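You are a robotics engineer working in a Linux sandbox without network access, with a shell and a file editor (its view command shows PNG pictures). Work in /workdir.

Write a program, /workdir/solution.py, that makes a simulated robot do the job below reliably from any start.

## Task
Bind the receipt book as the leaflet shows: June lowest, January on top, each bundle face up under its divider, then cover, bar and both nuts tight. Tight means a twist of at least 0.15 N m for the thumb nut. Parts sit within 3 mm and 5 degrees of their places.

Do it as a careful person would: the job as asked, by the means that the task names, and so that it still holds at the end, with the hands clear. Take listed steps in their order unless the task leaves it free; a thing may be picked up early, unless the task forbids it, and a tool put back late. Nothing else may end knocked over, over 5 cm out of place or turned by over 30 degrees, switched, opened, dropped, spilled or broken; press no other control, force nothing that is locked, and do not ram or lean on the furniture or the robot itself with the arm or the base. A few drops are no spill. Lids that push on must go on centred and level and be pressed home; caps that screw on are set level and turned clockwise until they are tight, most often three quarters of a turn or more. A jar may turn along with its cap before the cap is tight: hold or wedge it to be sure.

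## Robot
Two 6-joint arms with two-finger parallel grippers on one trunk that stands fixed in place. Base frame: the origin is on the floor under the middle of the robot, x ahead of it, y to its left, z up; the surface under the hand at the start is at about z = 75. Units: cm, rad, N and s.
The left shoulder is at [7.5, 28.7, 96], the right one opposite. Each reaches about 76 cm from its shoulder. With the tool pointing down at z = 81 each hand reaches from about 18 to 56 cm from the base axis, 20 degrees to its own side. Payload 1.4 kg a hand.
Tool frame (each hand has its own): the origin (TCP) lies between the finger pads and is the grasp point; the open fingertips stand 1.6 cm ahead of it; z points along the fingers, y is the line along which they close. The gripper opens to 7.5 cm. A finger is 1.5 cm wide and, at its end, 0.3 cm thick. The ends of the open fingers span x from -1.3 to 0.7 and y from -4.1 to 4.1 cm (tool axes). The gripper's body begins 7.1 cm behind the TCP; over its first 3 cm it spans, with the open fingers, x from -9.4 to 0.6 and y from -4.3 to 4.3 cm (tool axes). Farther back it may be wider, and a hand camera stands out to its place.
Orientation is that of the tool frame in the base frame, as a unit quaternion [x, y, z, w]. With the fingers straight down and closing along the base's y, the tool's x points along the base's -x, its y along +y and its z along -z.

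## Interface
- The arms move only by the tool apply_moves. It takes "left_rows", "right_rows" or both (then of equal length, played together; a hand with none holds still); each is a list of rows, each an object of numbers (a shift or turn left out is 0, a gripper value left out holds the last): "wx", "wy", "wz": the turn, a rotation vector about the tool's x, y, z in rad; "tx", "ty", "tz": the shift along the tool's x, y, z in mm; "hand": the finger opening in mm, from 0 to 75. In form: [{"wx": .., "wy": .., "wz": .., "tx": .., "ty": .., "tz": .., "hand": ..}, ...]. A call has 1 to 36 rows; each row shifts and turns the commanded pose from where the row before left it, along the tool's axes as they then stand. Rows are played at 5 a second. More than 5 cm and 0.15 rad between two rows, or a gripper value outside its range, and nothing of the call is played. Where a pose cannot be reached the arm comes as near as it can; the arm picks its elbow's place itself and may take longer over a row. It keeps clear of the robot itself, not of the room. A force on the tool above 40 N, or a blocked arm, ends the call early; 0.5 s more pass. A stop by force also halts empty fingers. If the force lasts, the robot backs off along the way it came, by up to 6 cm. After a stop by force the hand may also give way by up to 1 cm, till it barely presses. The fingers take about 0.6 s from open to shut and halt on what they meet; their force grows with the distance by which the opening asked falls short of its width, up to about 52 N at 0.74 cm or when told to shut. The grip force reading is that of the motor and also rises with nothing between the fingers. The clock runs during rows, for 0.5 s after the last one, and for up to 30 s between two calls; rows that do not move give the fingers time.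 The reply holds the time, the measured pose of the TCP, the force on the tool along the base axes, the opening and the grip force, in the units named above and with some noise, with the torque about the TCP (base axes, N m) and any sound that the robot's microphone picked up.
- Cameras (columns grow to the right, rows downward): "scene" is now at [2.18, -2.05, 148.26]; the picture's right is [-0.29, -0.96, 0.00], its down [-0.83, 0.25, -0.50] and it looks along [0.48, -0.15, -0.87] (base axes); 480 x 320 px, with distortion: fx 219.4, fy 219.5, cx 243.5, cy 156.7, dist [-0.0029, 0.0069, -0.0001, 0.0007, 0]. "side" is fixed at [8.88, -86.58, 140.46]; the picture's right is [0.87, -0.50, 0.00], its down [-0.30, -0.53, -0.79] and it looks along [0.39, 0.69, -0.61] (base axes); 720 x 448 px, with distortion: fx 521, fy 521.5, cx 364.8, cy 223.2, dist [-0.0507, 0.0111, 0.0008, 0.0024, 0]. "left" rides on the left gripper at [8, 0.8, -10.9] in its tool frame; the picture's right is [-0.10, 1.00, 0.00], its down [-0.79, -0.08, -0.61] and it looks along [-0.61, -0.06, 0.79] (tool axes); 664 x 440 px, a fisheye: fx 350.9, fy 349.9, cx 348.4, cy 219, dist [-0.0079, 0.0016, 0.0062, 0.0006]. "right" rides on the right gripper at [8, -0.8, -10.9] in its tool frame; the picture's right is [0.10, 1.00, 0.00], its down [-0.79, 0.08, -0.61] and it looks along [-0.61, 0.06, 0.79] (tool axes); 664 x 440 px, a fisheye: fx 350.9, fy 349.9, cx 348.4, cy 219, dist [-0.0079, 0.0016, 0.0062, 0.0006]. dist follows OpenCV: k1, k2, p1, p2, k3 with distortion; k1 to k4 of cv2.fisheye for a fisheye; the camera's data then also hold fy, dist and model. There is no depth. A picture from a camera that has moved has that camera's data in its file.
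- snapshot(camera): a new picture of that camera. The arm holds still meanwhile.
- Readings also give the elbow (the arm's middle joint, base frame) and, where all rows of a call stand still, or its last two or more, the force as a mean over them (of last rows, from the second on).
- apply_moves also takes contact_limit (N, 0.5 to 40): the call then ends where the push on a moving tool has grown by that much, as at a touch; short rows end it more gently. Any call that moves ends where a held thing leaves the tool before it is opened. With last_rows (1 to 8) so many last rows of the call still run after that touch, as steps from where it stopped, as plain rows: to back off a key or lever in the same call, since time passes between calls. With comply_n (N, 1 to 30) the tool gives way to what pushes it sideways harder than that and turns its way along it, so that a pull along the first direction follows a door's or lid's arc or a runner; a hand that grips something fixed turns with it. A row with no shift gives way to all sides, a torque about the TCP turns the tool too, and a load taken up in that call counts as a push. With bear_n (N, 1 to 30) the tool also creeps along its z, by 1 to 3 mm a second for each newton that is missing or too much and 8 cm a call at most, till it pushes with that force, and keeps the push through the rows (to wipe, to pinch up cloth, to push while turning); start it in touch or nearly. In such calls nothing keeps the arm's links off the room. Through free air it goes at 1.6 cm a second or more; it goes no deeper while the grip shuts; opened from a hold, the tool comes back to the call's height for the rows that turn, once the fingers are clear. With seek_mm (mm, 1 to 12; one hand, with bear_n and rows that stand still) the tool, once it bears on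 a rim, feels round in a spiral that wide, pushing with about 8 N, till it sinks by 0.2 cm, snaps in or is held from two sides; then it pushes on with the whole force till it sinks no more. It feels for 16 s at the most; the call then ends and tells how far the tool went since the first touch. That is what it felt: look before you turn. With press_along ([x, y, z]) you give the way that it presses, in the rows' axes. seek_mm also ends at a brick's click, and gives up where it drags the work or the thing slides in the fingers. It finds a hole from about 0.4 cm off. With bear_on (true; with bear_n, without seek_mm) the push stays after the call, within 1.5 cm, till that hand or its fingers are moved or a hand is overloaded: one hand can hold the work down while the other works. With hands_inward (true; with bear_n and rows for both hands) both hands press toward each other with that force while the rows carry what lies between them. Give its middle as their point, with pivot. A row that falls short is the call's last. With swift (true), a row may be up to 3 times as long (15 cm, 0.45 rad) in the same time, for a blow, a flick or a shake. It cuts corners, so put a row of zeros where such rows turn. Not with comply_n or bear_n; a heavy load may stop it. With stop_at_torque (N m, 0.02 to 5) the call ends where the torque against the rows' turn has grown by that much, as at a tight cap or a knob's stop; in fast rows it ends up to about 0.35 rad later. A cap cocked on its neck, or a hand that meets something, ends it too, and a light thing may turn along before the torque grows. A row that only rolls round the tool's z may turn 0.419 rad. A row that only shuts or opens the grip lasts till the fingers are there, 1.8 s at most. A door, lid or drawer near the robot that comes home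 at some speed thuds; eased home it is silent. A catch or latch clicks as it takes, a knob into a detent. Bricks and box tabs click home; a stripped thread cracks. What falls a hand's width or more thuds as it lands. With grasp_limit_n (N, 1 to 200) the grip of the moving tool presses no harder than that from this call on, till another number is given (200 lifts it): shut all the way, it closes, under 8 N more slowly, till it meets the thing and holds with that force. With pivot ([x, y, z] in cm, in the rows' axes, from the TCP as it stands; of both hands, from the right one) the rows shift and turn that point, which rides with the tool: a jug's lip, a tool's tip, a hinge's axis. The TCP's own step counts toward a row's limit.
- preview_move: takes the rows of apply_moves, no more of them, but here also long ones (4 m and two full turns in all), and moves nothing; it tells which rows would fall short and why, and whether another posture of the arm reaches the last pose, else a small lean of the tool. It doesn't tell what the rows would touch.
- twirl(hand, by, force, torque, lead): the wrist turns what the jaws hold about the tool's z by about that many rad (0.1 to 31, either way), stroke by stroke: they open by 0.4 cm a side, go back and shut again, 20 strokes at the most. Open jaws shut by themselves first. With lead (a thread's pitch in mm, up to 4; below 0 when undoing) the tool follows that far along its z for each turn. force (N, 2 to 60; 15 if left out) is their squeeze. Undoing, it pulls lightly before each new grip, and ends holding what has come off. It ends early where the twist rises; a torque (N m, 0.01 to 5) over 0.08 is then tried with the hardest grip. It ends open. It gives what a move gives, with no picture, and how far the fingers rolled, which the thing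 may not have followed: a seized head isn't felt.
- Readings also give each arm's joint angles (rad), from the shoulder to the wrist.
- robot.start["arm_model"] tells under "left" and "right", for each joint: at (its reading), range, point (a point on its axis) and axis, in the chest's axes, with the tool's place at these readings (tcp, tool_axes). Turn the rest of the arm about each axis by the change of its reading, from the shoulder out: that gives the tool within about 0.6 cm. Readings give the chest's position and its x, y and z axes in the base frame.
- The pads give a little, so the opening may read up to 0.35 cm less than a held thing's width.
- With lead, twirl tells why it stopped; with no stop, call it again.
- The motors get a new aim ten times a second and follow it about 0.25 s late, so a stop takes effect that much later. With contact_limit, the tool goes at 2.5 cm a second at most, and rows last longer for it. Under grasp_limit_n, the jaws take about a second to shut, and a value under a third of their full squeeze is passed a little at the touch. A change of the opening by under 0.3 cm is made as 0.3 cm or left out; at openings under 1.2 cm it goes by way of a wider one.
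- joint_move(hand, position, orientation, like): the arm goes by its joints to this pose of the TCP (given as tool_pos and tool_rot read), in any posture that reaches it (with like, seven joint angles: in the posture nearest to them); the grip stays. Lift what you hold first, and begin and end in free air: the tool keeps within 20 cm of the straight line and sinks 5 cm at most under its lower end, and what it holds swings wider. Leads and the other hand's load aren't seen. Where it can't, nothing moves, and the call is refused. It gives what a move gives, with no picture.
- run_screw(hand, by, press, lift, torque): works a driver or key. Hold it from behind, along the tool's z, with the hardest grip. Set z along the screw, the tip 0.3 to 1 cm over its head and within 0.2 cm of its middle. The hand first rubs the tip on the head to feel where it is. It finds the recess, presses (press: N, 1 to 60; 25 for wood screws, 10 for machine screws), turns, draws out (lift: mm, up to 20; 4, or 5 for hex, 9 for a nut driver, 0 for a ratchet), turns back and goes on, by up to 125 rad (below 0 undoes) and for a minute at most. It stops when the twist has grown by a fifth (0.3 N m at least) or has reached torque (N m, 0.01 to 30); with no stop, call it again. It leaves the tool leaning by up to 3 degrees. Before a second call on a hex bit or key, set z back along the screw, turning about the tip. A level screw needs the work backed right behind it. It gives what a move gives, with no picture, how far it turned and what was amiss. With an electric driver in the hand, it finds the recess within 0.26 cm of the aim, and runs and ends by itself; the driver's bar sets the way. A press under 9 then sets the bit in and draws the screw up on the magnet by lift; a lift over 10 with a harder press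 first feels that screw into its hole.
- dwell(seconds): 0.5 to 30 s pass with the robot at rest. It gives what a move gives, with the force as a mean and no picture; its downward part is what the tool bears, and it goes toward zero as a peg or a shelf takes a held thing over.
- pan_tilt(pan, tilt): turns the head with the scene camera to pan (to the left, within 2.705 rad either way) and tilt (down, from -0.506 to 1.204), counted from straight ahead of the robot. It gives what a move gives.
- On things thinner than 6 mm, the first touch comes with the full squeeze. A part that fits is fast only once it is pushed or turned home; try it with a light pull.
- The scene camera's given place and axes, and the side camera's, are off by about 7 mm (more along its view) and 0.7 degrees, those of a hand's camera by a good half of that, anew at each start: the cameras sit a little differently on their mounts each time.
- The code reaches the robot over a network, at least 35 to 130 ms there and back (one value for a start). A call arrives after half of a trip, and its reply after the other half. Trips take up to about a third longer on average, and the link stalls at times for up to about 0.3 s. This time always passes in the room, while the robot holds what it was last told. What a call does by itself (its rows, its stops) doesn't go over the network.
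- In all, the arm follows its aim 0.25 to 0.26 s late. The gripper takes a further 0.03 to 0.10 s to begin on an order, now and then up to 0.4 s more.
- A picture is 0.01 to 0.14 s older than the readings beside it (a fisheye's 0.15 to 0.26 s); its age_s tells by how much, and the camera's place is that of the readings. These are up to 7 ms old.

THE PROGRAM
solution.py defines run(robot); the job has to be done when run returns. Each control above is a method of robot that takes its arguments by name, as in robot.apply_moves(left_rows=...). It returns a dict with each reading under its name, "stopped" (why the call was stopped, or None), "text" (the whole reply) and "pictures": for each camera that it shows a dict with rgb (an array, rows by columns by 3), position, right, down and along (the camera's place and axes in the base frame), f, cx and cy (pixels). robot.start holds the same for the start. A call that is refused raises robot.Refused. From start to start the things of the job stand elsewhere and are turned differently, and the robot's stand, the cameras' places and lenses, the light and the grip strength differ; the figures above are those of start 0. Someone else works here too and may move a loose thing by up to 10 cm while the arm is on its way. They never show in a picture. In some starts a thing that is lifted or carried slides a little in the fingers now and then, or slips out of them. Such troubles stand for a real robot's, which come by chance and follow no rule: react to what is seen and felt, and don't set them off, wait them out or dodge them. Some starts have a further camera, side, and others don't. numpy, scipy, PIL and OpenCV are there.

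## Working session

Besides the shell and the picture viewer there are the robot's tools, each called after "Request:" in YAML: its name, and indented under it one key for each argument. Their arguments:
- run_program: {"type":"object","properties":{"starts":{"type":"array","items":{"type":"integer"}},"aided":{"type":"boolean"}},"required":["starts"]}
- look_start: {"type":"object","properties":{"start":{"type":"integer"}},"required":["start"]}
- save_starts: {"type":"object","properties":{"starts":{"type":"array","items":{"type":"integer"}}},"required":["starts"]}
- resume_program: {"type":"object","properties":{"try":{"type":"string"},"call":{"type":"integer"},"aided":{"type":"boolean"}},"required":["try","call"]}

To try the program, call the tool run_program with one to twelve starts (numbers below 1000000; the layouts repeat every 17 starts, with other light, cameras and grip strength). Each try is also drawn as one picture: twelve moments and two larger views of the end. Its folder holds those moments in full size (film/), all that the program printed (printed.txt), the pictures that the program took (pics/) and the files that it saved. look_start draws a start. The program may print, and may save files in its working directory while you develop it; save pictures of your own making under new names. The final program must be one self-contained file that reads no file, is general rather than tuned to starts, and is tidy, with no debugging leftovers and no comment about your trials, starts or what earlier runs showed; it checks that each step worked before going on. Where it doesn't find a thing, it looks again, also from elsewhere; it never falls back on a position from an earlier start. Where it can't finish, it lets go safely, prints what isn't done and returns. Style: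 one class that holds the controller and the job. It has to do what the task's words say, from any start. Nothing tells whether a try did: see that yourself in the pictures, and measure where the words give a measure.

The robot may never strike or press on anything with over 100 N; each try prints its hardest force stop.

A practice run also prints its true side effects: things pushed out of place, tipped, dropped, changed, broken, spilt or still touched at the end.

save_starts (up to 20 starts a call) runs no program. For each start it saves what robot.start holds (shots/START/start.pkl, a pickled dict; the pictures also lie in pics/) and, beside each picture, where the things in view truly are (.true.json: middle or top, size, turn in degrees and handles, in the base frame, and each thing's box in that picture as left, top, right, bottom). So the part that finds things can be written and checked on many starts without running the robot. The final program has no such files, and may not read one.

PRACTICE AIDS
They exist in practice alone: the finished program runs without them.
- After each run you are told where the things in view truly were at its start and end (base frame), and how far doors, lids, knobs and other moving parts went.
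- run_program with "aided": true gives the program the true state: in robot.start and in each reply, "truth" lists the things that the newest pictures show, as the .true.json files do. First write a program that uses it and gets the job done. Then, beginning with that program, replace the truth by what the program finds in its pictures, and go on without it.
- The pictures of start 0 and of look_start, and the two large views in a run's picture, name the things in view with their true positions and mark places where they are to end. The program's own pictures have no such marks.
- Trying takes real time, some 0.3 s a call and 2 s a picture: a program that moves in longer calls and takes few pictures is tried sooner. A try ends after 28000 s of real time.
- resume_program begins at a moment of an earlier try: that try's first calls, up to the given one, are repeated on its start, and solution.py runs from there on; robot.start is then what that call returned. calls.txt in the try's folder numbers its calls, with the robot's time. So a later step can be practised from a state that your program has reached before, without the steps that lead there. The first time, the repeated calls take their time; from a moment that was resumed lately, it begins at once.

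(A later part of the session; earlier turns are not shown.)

View /workdir/v/a.png

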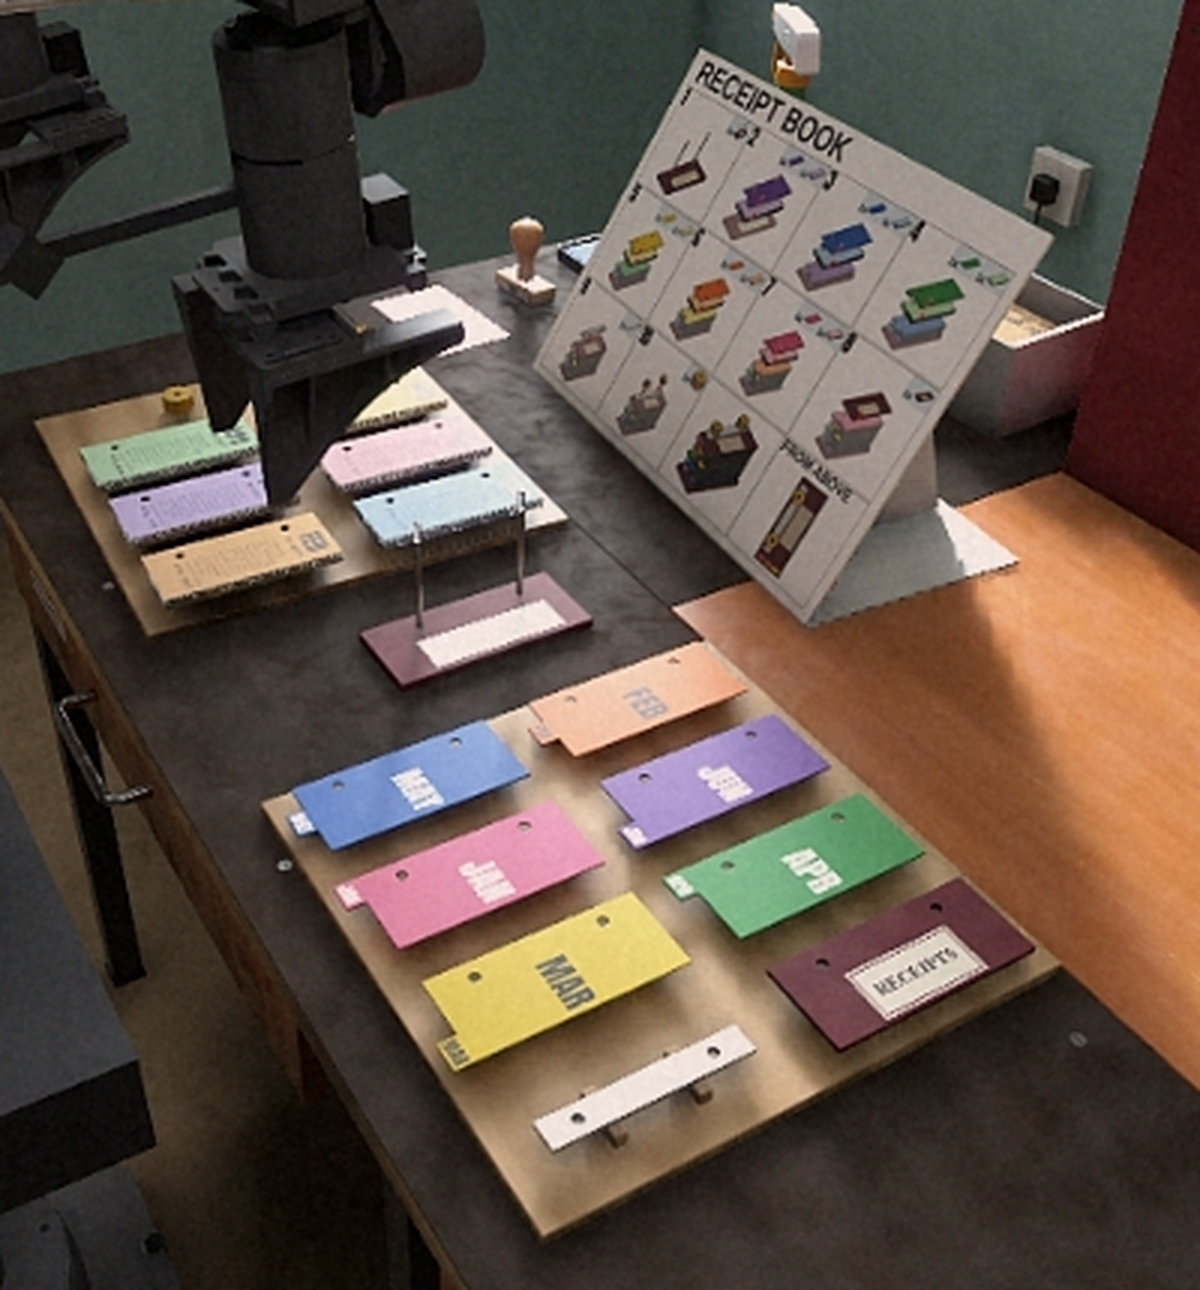

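View /workdir/v/b.png

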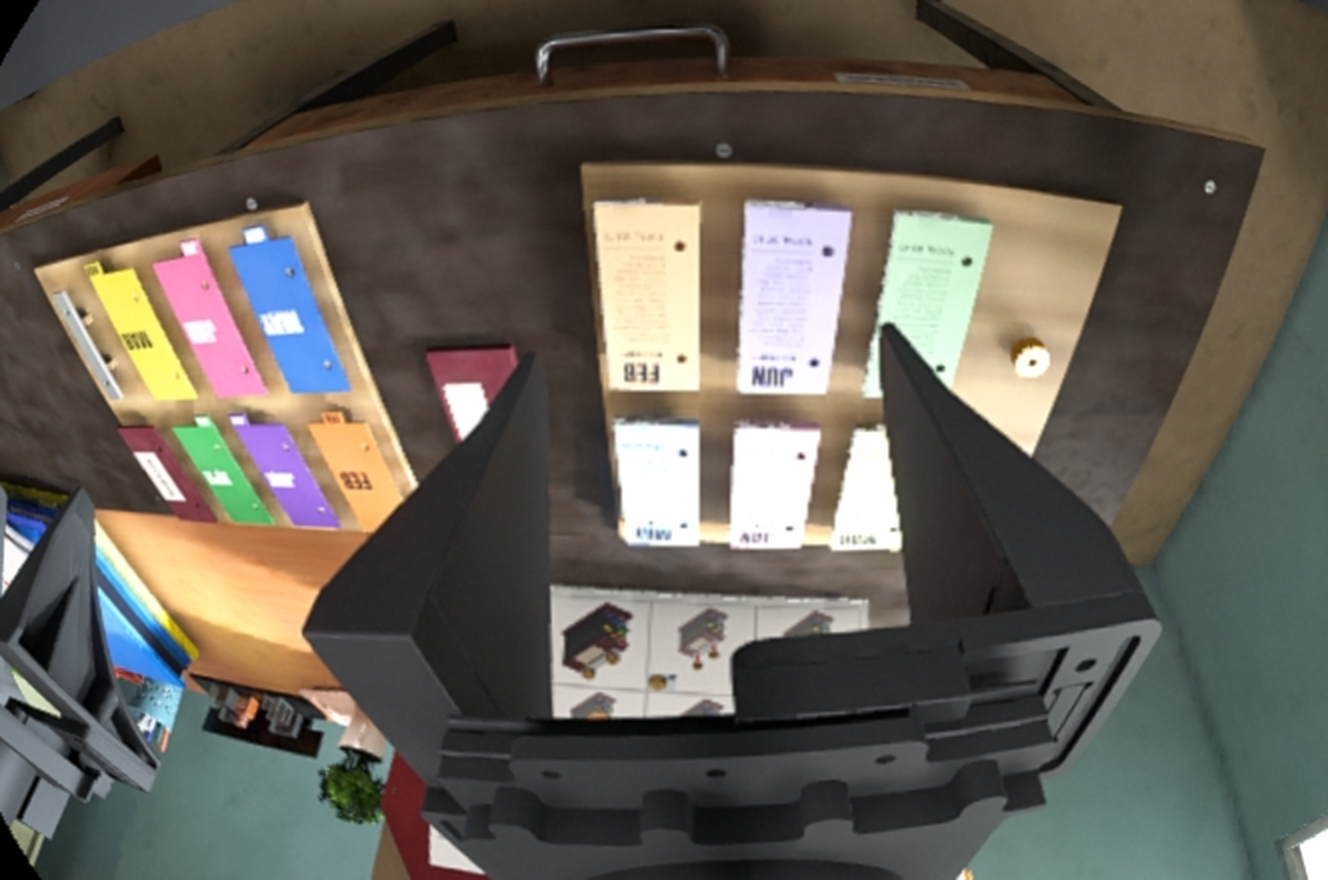

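View /workdir/v/c.png

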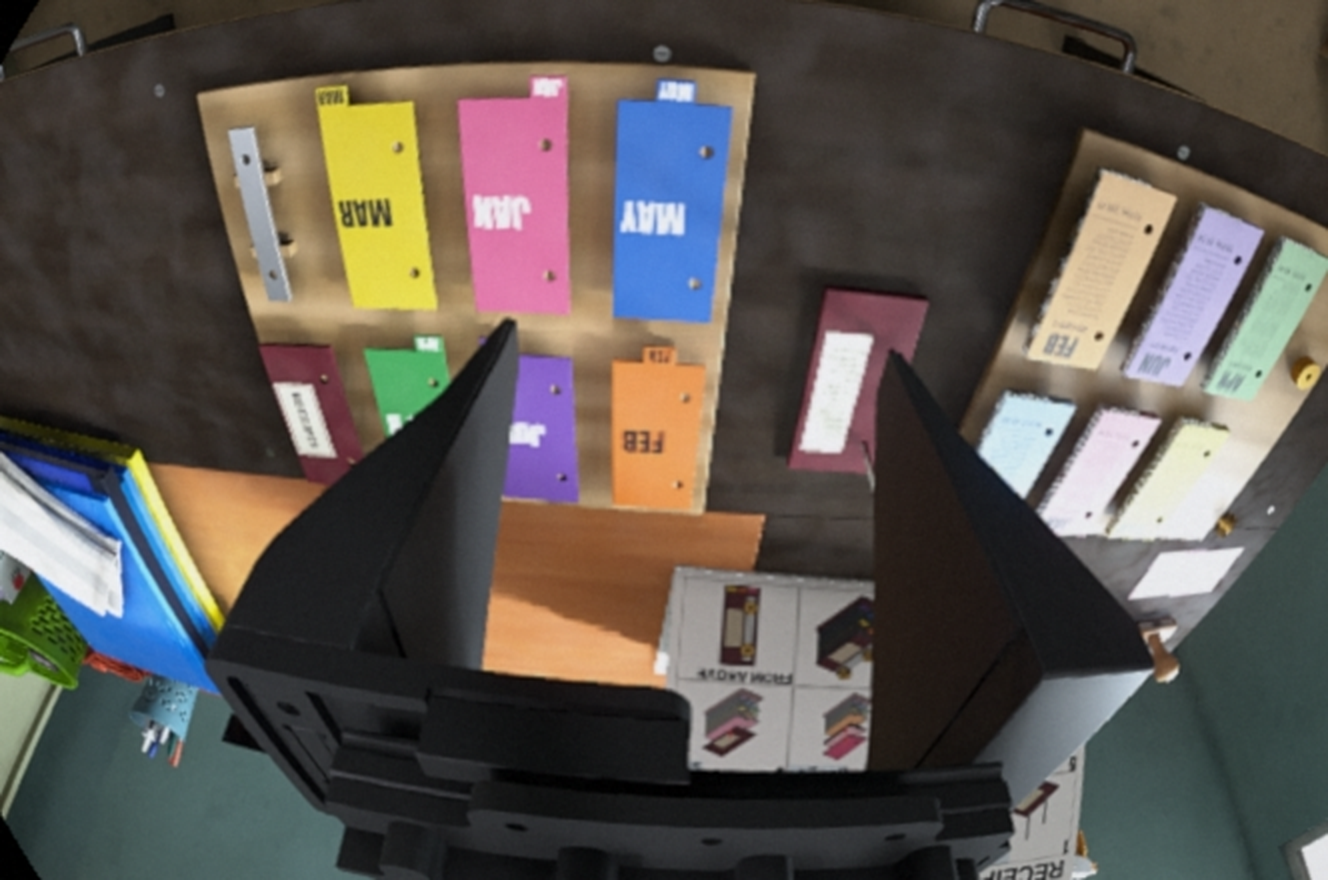

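View /workdir/v/d.png

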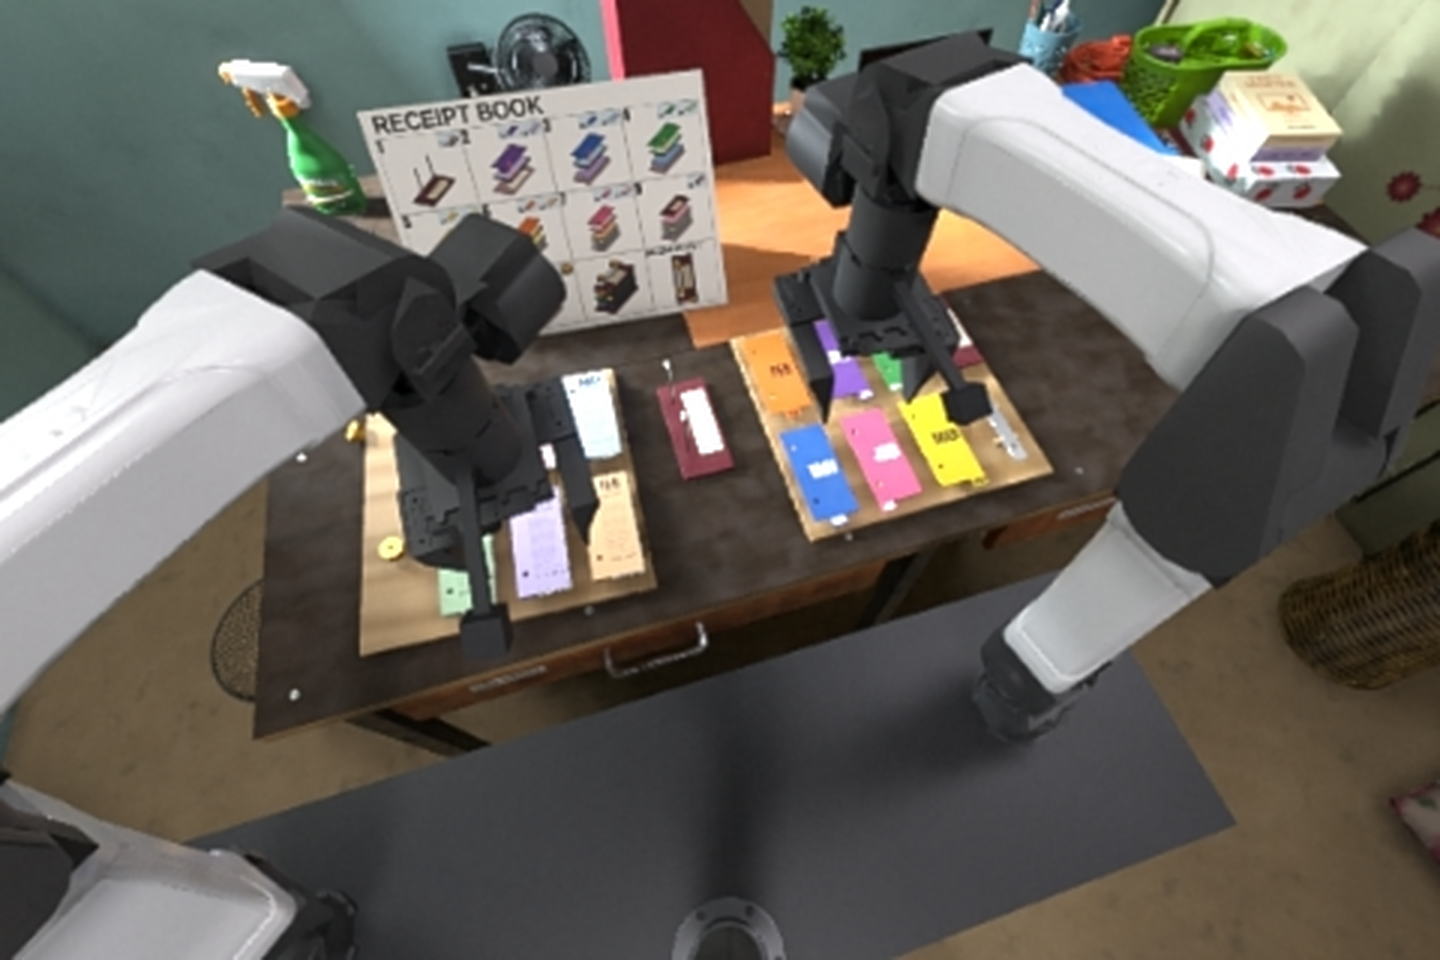

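```bash
cd /workdir; cat > tools/lay2.py <<'E'
import json,glob,pickle,sys
import numpy as np
for s in range(17):
    T={}
    for f in glob.glob(f'shots/{s}/pics/*.true.json'):
        for t in json.load(open(f))['things']:
            T[(t['name'],tuple(t['centre']))]=t
    d=pickle.load(open(f'shots/{s}/start.pkl','rb'))
    g=lambda n:[ (t['centre'],t['yaw']) for k,t in T.items() if n in k[0]]
    print(s,len(d['pictures']),len(T),'board',g('back board'),'FEBb',g('orange receipt'),'MAYd',g('blue div'),'bar',g('bar'),'nut',g('nut'), set(k[0] for k in T if not any(w in k[0] for w in('bundle','divider','nut','bar','cover','board'))))
E
python3 tools/lay2.py; python3 -c "
from PIL import Image
W=Image.new('RGB',(480*4,320*4))
for s in range(1,17):
    W.paste(Image.open(f'shots/{s}/pics/000_scene.png'),(480*((s-1)%4),320*((s-1)//4)))
W.save('v/a.png')
W=Image.new('RGB',(664*3,440*3))
for s in range(1,10):
    W.paste(Image.open(f'shots/{s}/pics/000_left.png'),(664*((s-1)%3),440*((s-1)//3)))
W.save('v/b.png')
"
```

```text
0 4 16 board [([50.5, -12.0, 79.7], -90.0)] FEBb [([38.8, 1.5, 77.1], -93.0)] MAYd [([38.2, -24.9, 76.8], -90.0)] bar [([38.8, -50.1, 76.9], -90.0)] nut [([43.2, 26.5, 76.6], -93.0)] set()
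1 4 16 board [([50.5, -17.0, 79.7], -90.0)] FEBb [([37.5, -4.8, 77.1], -91.0)] MAYd [([38.2, -29.9, 76.8], -90.0)] bar [([38.8, -55.1, 76.9], -90.0)] nut [([41.2, 20.3, 76.6], -91.0)] set()
2 4 16 board [([40.5, -7.0, 79.7], -90.0)] FEBb [([28.0, 5.5, 77.1], -90.0)] MAYd [([28.2, -19.9, 76.8], -90.0)] bar [([28.8, -45.1, 76.9], -90.0)] nut [([31.3, 30.7, 76.6], -90.0)] set()
3 4 16 board [([45.5, -7.0, 79.7], -90.0)] FEBb [([33.8, 5.9, 77.1], -90.0)] MAYd [([33.2, -19.9, 76.8], -90.0)] bar [([33.8, -45.1, 76.9], -90.0)] nut [([37.0, 31.1, 76.6], -90.0)] set()
4 4 16 board [([40.5, -7.0, 79.7], -90.0)] FEBb [([29.8, 5.2, 77.1], -89.0)] MAYd [([28.2, -19.9, 76.8], -90.0)] bar [([28.8, -45.1, 76.9], -90.0)] nut [([32.5, 30.5, 76.6], -89.0)] set()
5 4 16 board [([45.5, -17.0, 79.7], -90.0)] FEBb [([33.4, -4.3, 77.1], -90.0)] MAYd [([33.2, -29.9, 76.8], -90.0)] bar [([33.8, -55.1, 76.9], -90.0)] nut [([36.6, 20.8, 76.6], -90.0)] set()
6 4 16 board [([40.5, -7.0, 79.7], -90.0)] FEBb [([28.0, 5.9, 77.1], -87.0)] MAYd [([28.2, -19.9, 76.8], -90.0)] bar [([28.8, -45.1, 76.9], -90.0)] nut [([30.1, 31.2, 76.6], -87.0)] set()
7 4 16 board [([35.5, -2.0, 79.7], -90.0)] FEBb [([23.5, 10.3, 77.1], -90.0)] MAYd [([23.2, -14.9, 76.8], -90.0)] bar [([23.8, -40.1, 76.9], -90.0)] nut [([26.9, 35.5, 76.6], -90.0)] set()
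8 4 16 board [([40.5, 3.0, 79.7], -90.0)] FEBb [([27.4, 17.3, 77.1], -95.0)] MAYd [([28.2, -9.9, 76.8], -90.0)] bar [([28.8, -35.1, 76.9], -90.0)] nut [([32.9, 42.2, 76.6], -95.0)] set()
9 4 16 board [([40.5, -2.0, 79.7], -90.0)] FEBb [([28.3, 10.1, 77.1], -91.0)] MAYd [([28.2, -14.9, 76.8], -90.0)] bar [([28.8, -40.1, 76.9], -90.0)] nut [([32.0, 35.2, 76.6], -91.0)] set()
10 4 16 board [([40.5, -7.0, 79.7], -90.0)] FEBb [([27.4, 6.3, 77.1], -89.0)] MAYd [([28.2, -19.9, 76.8], -90.0)] bar [([28.8, -45.1, 76.9], -90.0)] nut [([30.3, 31.5, 76.6], -89.0)] set()
11 4 16 board [([40.5, -12.0, 79.7], -90.0)] FEBb [([28.8, 0.9, 77.1], -90.0)] MAYd [([28.2, -24.9, 76.8], -90.0)] bar [([28.8, -50.1, 76.9], -90.0)] nut [([32.0, 26.1, 76.6], -90.0)] set()
12 4 16 board [([45.5, -7.0, 79.7], -90.0)] FEBb [([35.0, 5.6, 77.1], -86.0)] MAYd [([33.2, -19.9, 76.8], -90.0)] bar [([33.8, -45.1, 76.9], -90.0)] nut [([56.4, 31.5, 76.6], 101.0)] set()
13 4 16 board [([45.5, -2.0, 79.7], -90.0)] FEBb [([34.8, 10.9, 77.1], -91.0)] MAYd [([33.2, -14.9, 76.8], -90.0)] bar [([33.8, -40.1, 76.9], -90.0)] nut [([57.3, 35.3, 76.6], 128.0)] set()
14 4 16 board [([45.5, -2.0, 79.7], -90.0)] FEBb [([32.0, 11.3, 77.1], -93.0)] MAYd [([33.2, -14.9, 76.8], -90.0)] bar [([33.8, -40.1, 76.9], -90.0)] nut [([36.6, 36.2, 76.6], -93.0)] set()
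15 4 16 board [([40.5, -12.0, 79.7], -90.0)] FEBb [([28.3, -0.2, 77.1], -90.0)] MAYd [([28.2, -24.9, 76.8], -90.0)] bar [([28.8, -50.1, 76.9], -90.0)] nut [([31.6, 25.0, 76.6], -90.0)] set()
16 4 16 board [([45.5, 3.0, 79.7], -90.0)] FEBb [([33.8, 15.0, 77.1], -88.0)] MAYd [([33.2, -9.9, 76.8], -90.0)] bar [([33.8, -35.1, 76.9], -90.0)] nut [([36.0, 40.3, 76.6], -88.0)] set()
```

View /workdir/v/a.png

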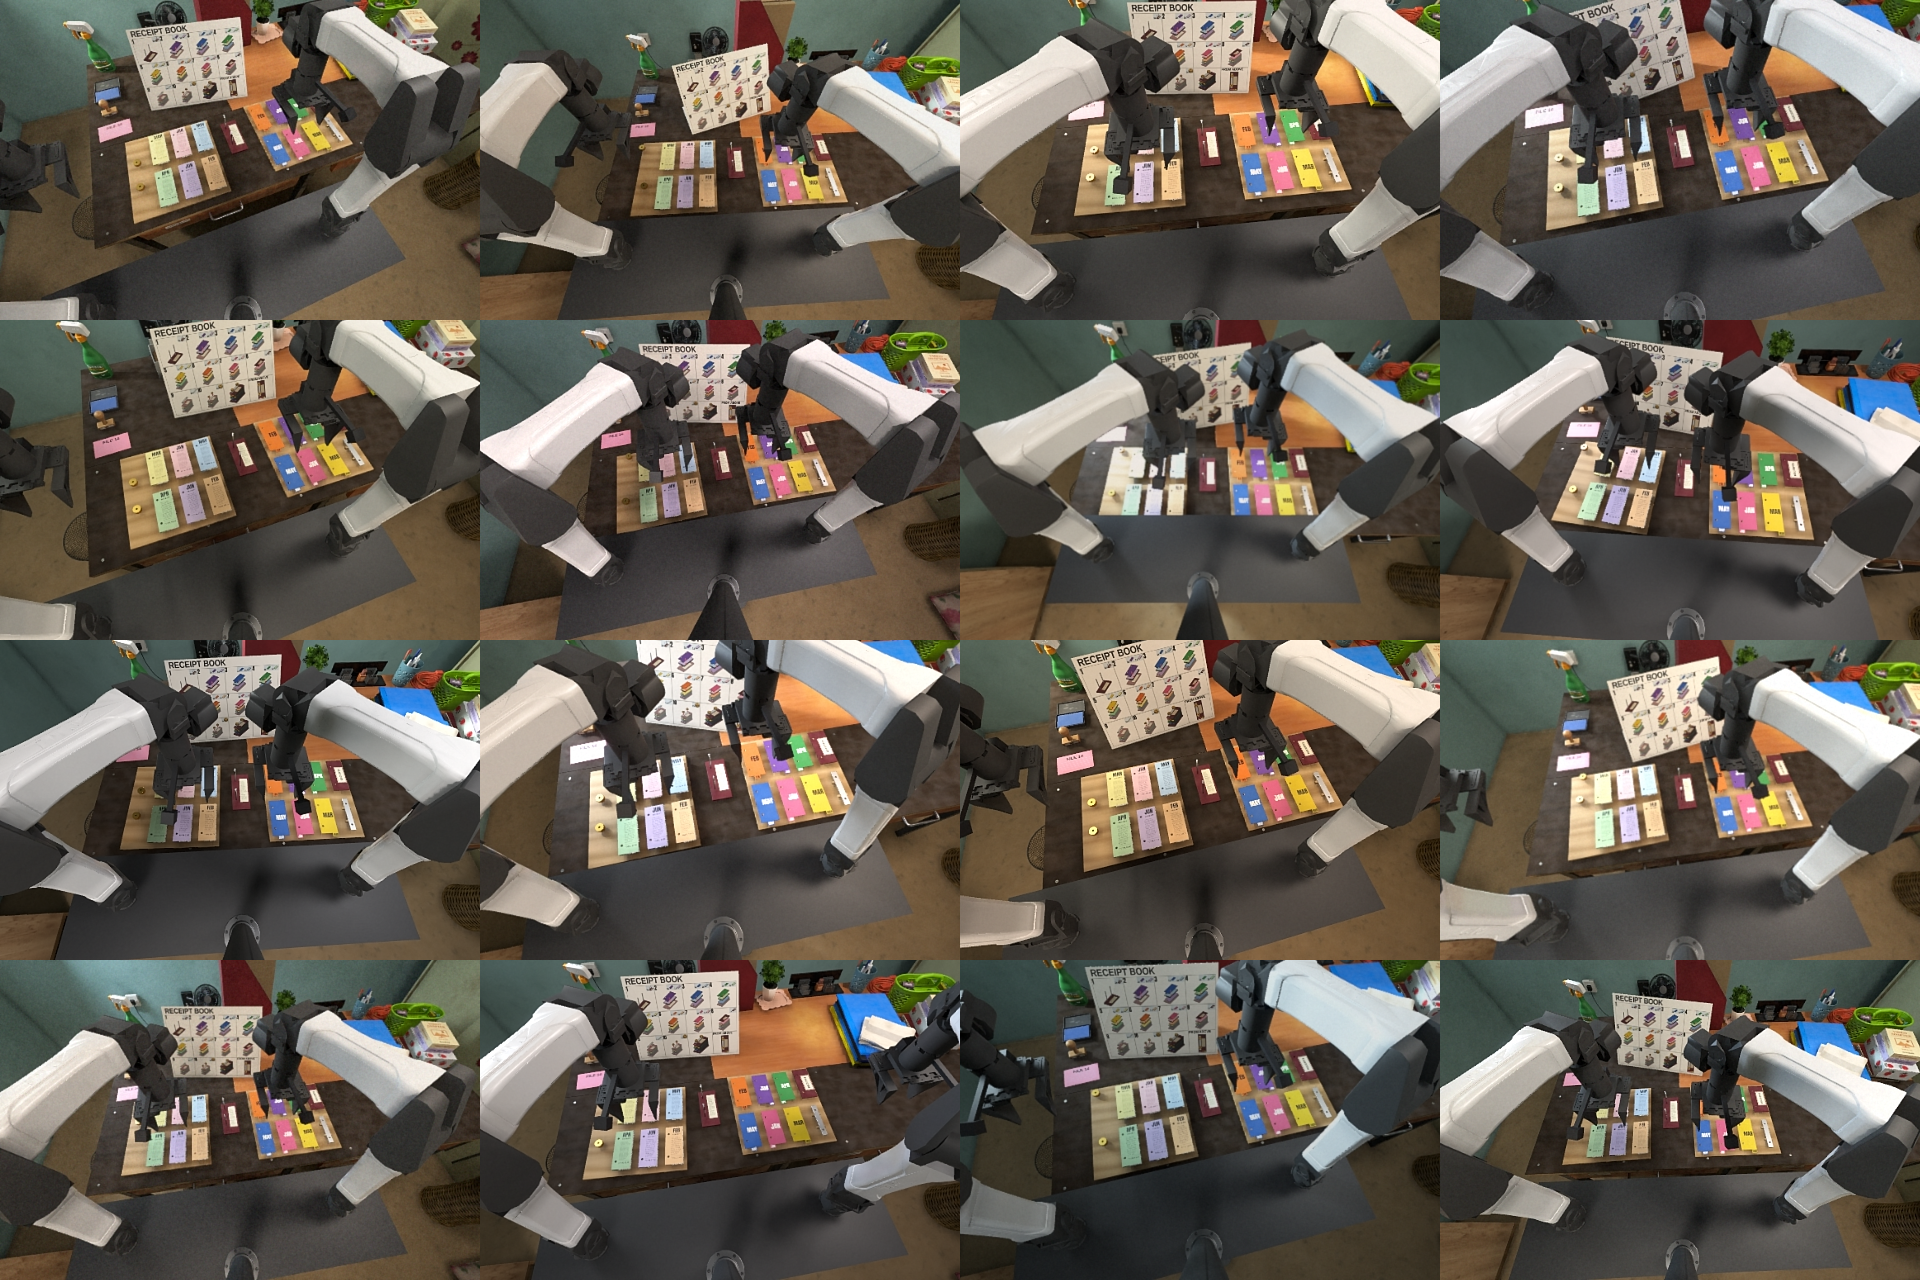

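View /workdir/v/b.png

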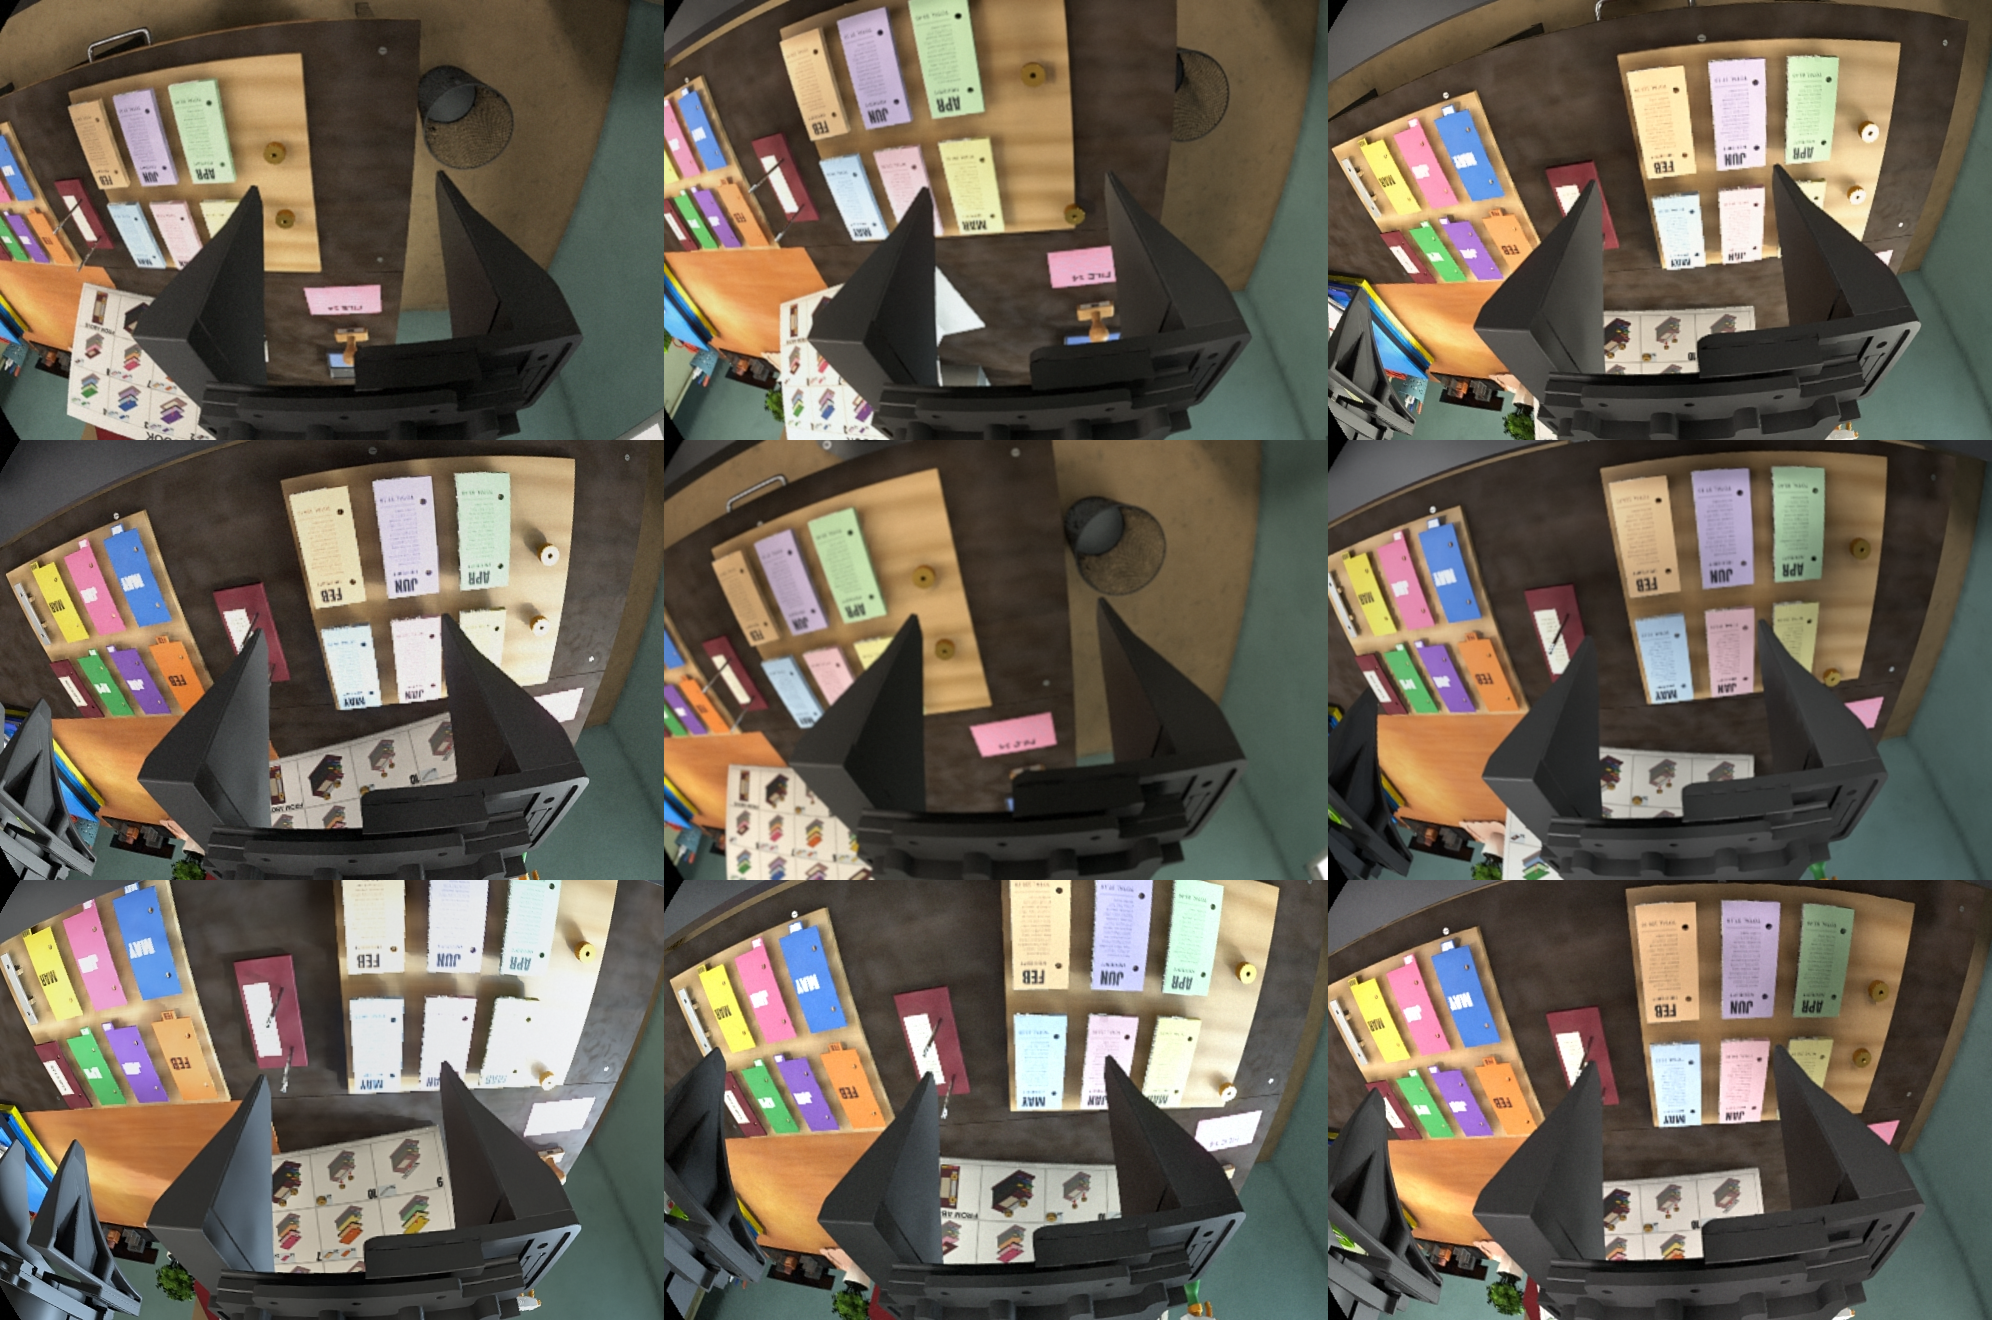

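```bash
cd /workdir
cat > base.py <<'E'
import numpy as np, time, pickle, os, sys
from scipy.spatial.transform import Rotation as Rot
DOWN=np.diag([-1.,1,-1])
def ori(yaw=0,pitch=0,roll=0):
    return Rot.from_euler('ZYX',[yaw,pitch,roll],degrees=True).as_matrix()@DOWN
class B:
    def __init__(s,robot):
        s.r=robot; s.last=robot.start; s.log=[]; s.n=0
        s.cmd={h:s.pose(h) for h in('left','right')}
        s.log.append(('start',{k:v for k,v in robot.start.items()}))
    def pose(s,h):
        return np.array(s.last[h+'_tool_pos'],float),Rot.from_quat(s.last[h+'_tool_rot']).as_matrix()
    def rows(s,h,p,R,step=3.,rs=0.12,hand=None):
        p0,R0=s.cmd[h]; p=np.array(p,float)
        w=Rot.from_matrix(R0.T@R).as_rotvec()
        n=int(max(1,np.ceil(np.linalg.norm(p-p0)/step),np.ceil(np.linalg.norm(w)/rs)))
        out=[];Rc=R0
        for i in range(n):
            t=Rc.T@(p-p0)/n*10
            row=dict(tx=float(t[0]),ty=float(t[1]),tz=float(t[2]),wx=float(w[0]/n),wy=float(w[1]/n),wz=float(w[2]/n))
            if hand is not None: row['hand']=hand
            out.append(row); Rc=Rc@Rot.from_rotvec(w/n).as_matrix()
        s.cmd[h]=(p,R); return out
    def go(s,h,p,R=None,step=3.,hand=None,still=0,show=True,**kw):
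        if R is None: R=s.cmd[h][1]
        rows=s.rows(h,p,R,step,hand=hand)+[{}]*still
        t=time.time()
        for i in range(0,len(rows),36):
            s.last=s.r.apply_moves(**{h+'_rows':rows[i:i+36]},**kw)
        s.rec('move',h)
        if show: s.show(h,'%.1fs'%(time.time()-t))
    def rec(s,tag,h):
        d={k:v for k,v in s.last.items() if k!='pictures'}; d['cmd']=s.cmd[h]; d['hand']=h
        s.log.append((tag,d))
    def show(s,h,x=''):
        q,Q=s.pose(h);p,R=s.cmd[h]
        print(h,'t',s.last['time_s'],'cmd',p.round(2),'err',(q-p).round(2),np.degrees(Rot.from_matrix(Q@R.T).as_rotvec()).round(2),'F',s.last[h+'_force'],'gap',s.last[h+'_finger_gap'],s.last[h+'_grasp_force'],s.last['stopped'],x)
    def snap(s,c,tag=''):
        d=s.r.snapshot(camera=c)
        e=dict(s.last); e.update(d); e['pictures']={k:dict(v) for k,v in d['pictures'].items()}; e['tag']=tag
        s.log.append(('snap',e)); return d
    def save(s):
        pickle.dump(s.log,open('log.pkl','wb'))
E
cat base.py > solution.py; cat >> solution.py <<'E'
def run(robot):
    b=B(robot)
    print(os.getcwd(),os.listdir('.'),os.cpu_count(),sys.version)
    b.go('right',[30,-30,100],ori())
    print(b.last.keys(), type(b.last['pictures']), list(b.last['pictures'].keys())); print(b.last['text'])
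    b.go('left',[40,-5,92],ori())
    t=time.time(); d=b.snap('left'); print(time.time()-t, d.keys()); print(d['text']); print(d.get('truth'))
    b.go('left',[45.5,-5,88],ori()); b.snap('left')
    b.go('left',[41.5,-5,87.5],ori()); b.snap('left')
    b.go('left',[37,-5,84],ori(0,-50,0)); b.snap('left')
    b.go('left',[37,-5,95],ori(0,-50,0))
    b.go('left',[58,-3,90],ori(0,-80,0)); b.snap('left')
    b.go('left',[40,10,95],ori(0,-20,0))
    b.go('left',[37,31,81],ori(0,0,0)); b.snap('left')
    b.go('left',[34,14.3,82],ori(0,0,0)); b.snap('left')
    b.go('left',[34,25,85],ori(0,0,0))
    b.go('left',[34,36,80],ori(-80,-40,0)); b.snap('left')
    b.go('left',[30,30,100],ori(0,0,0))
    b.go('right',[33.8,-45,82],ori()); b.snap('right')
    b.go('right',[33.8,-28.3,82],ori()); b.snap('right')
    b.go('right',[45.5,-16,86],ori(80,-30,0)); b.snap('right')
    b.go('right',[30,-30,100],ori())
    b.save()
E
```

```text
(no output)
```

Request:
run_program:
  starts: [3]
  aided: true

```text
start 3: the program ran to its end; ended at 37 s after 28 calls; force stops 0; side effects: none; picture: runs/002_start3/film.png
truly, at the start (base frame, cm): posted back board middle [45.5, -7.0, 79.7], turned -90.0 degrees; purple receipt bundle middle [33.8, 14.3, 77.1], turned -90.0 degrees; purple divider middle [49.6, -28.3, 76.8], turned -90.0 degrees; blue receipt bundle middle [50.2, 5.9, 77.1], turned -90.0 degrees; blue divider middle [33.2, -19.9, 76.8], turned -90.0 degrees; green receipt bundle middle [33.8, 22.7, 77.1], turned -90.0 degrees; green divider middle [49.6, -36.7, 76.8], turned -90.0 degrees; yellow receipt bundle middle [50.2, 22.7, 77.1], turned -90.0 degrees; yellow divider middle [33.2, -36.7, 76.8], turned -90.0 degrees; orange receipt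 bundle middle [33.8, 5.9, 77.1], turned -90.0 degrees; orange divider middle [49.6, -19.9, 76.8], turned -90.0 degrees; pink receipt bundle middle [50.2, 14.3, 77.1], turned -90.0 degrees; pink divider middle [33.2, -28.3, 76.8], turned -90.0 degrees; book cover middle [50.2, -45.1, 76.9], turned -90.0 degrees; press bar middle [33.8, -45.1, 76.9], turned -90.0 degrees; thumb nut middle [37.0, 31.1, 76.6], turned -90.0 degrees
truly, at the end (base frame, cm): posted back board middle [45.5, -7.0, 79.7], turned -90.0 degrees; purple receipt bundle middle [33.8, 14.3, 77.1], turned -90.0 degrees; purple divider middle [49.6, -28.3, 76.8], turned -90.0 degrees; blue receipt bundle middle [50.2, 5.9, 77.1], turned -90.0 degrees; blue divider middle [33.2, -19.9, 76.8], turned -90.0 degrees; green receipt bundle middle [33.8, 22.7, 77.1], turned -90.0 degrees; green divider middle [49.6, -36.7, 76.8], turned -90.0 degrees; yellow receipt bundle middle [50.2, 22.7, 77.1], turned -90.0 degrees; yellow divider middle [33.2, -36.7, 76.8], turned -90.0 degrees; orange receipt bundle middle [33.8, 5.9, 77.1], turned -90.0 degrees; orange divider middle [49.6, -19.9, 76.8], turned -90.0 degrees; pink receipt bundle middle [50.2, 14.3, 77.1], turned -90.0 degrees; pink divider middle [33.2, -28.3, 76.8], turned -90.0 degrees; book cover middle [50.2, -45.1, 76.9], turned -90.0 degrees; press bar middle [33.8, -45.1, 76.9], turned -90.0 degrees; thumb nut middle [37.0, 31.1, 76.6], turned -90.0 degrees
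': -90.0, 'tilt': 0, 'foot_top_z': [76.7, 76.9]}, {'name': 'pink receipt bundle', 'centre': [50.2, 14.3, 77.1], 'size': [5.8, 13.2, 0.9], 'yaw': -90.0, 'tilt': 0, 'foot_top_z': [76.7, 77.6]}, {'name': 'pink divider', 'centre': [33.2, -28.3, 76.8], 'size': [5.8, 14.4, 0.2], 'yaw': -90.0, 'tilt': 0, 'foot_top_z': [76.7, 76.9]}, {'name': 'book cover', 'centre': [50.2, -45.1, 76.9], 'size': [6.0, 13.6, 0.4], 'yaw': -90.0, 'tilt': 0, 'foot_top_z': [76.7, 77.1]}, {'name': 'press bar', 'centre': [33.8, -45.1, 76.9], 'size': [1.8, 12.0, 0.4], 'yaw': -90.0, 'tilt': 0, 'foot_top_z': [76.7, 77.1]}, {'name': 'thumb nut', 'centre': [37.0, 31.1, 76.6], 'size': [2.5, 2.4, 1.6], 'yaw': -90.0, 'tilt': 0, 'foot_top_z': [75.8, 77.4]}]
left t 4.1 cmd [45.5 -5.  88. ] err [-6.9   3.81  4.9 ] [-0.69 -0.46  0.  ] F [-2.8, 3.1, -1.8] gap 7.51 0.2 None 0.6s
left t 5.2 cmd [41.5 -5.  87.5] err [-6.56  3.96  4.54] [-0.46 -0.11 -0.11] F [1.7, -2.1, 0.6] gap 7.51 0.0 None 0.6s
left t 7.5 cmd [37. -5. 84.] err [-6.81  3.87  4.53] [-0.3   0.1   0.11] F [0.4, -1.1, -0.1] gap 7.51 0.1 None 1.3s
left t 9.0 cmd [37. -5. 95.] err [-6.87  3.93  4.19] [-0.05  0.1   0.1 ] F [-0.4, 0.9, -0.7] gap 7.51 0.1 None 0.9s
left t 11.2 cmd [58. -3. 90.] err [-7.13  4.03  4.58] [-0.5  -0.18 -0.12] F [-1.8, 0.9, 0.2] gap 7.51 0.2 None 1.3s
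left t 13.7 cmd [40. 10. 95.] err [-7.18  3.66  4.13] [-0.11 -0.15 -0.02] F [-0.3, 1.3, -1.2] gap 7.51 0.0 None 1.4s
left t 16.1 cmd [37. 31. 81.] err [-6.7   3.59  4.55] [-0.11 -0.57  0.23] F [0.9, 0.2, 0.6] gap 7.51 0.1 None 1.3s
left t 18.0 cmd [34.  14.3 82. ] err [-6.83  3.69  4.4 ] [-0.69 -0.46  0.11] F [-0.1, 1.0, -0.7] gap 7.51 0.1 None 1.0s
left t 19.5 cmd [34. 25. 85.] err [-6.89  3.71  4.22] [-0.34  0.11  0.23] F [-0.9, 0.1, -0.9] gap 7.51 0.0 None 0.8s
left t 22.7 cmd [34. 36. 80.] err [-6.9   2.83  4.67] [2.03 1.84 5.48] F [-0.4, -1.4, 0.6] gap 7.51 0.2 None 1.8s
left t 26.0 cmd [ 30.  30. 100.] err [-5.32  2.39  3.17] [-0.57 -0.46  0.57] F [-0.2, -0.2, 0.0] gap 7.51 0.1 None 1.8s
right t 28.2 cmd [ 33.8 -45.   82. ] err [-0.26  0.08  0.18] [-0.23  0.46  0.  ] F [-1.8, 0.1, 0.2] gap 7.51 0.1 None 1.4s
right t 30.1 cmd [ 33.8 -28.3  82. ] err [-0.15 -0.06 -0.03] [0.   0.34 0.  ] F [0.1, 0.0, -0.7] gap 7.51 0.1 None 1.1s
right t 33.5 cmd [ 45.5 -16.   86. ] err [-0.06 -0.21  0.12] [-0.3  -0.13 -0.38] F [-2.7, 0.3, -0.7] gap 7.51 0.0 None 2.0s
right t 36.8 cmd [ 30. -30. 100.] err [-0.02  0.   -0.31] [0.34 0.34 0.57] F [-0.2, -0.7, -0.8] gap 7.51 0.1 None 2.1s
```

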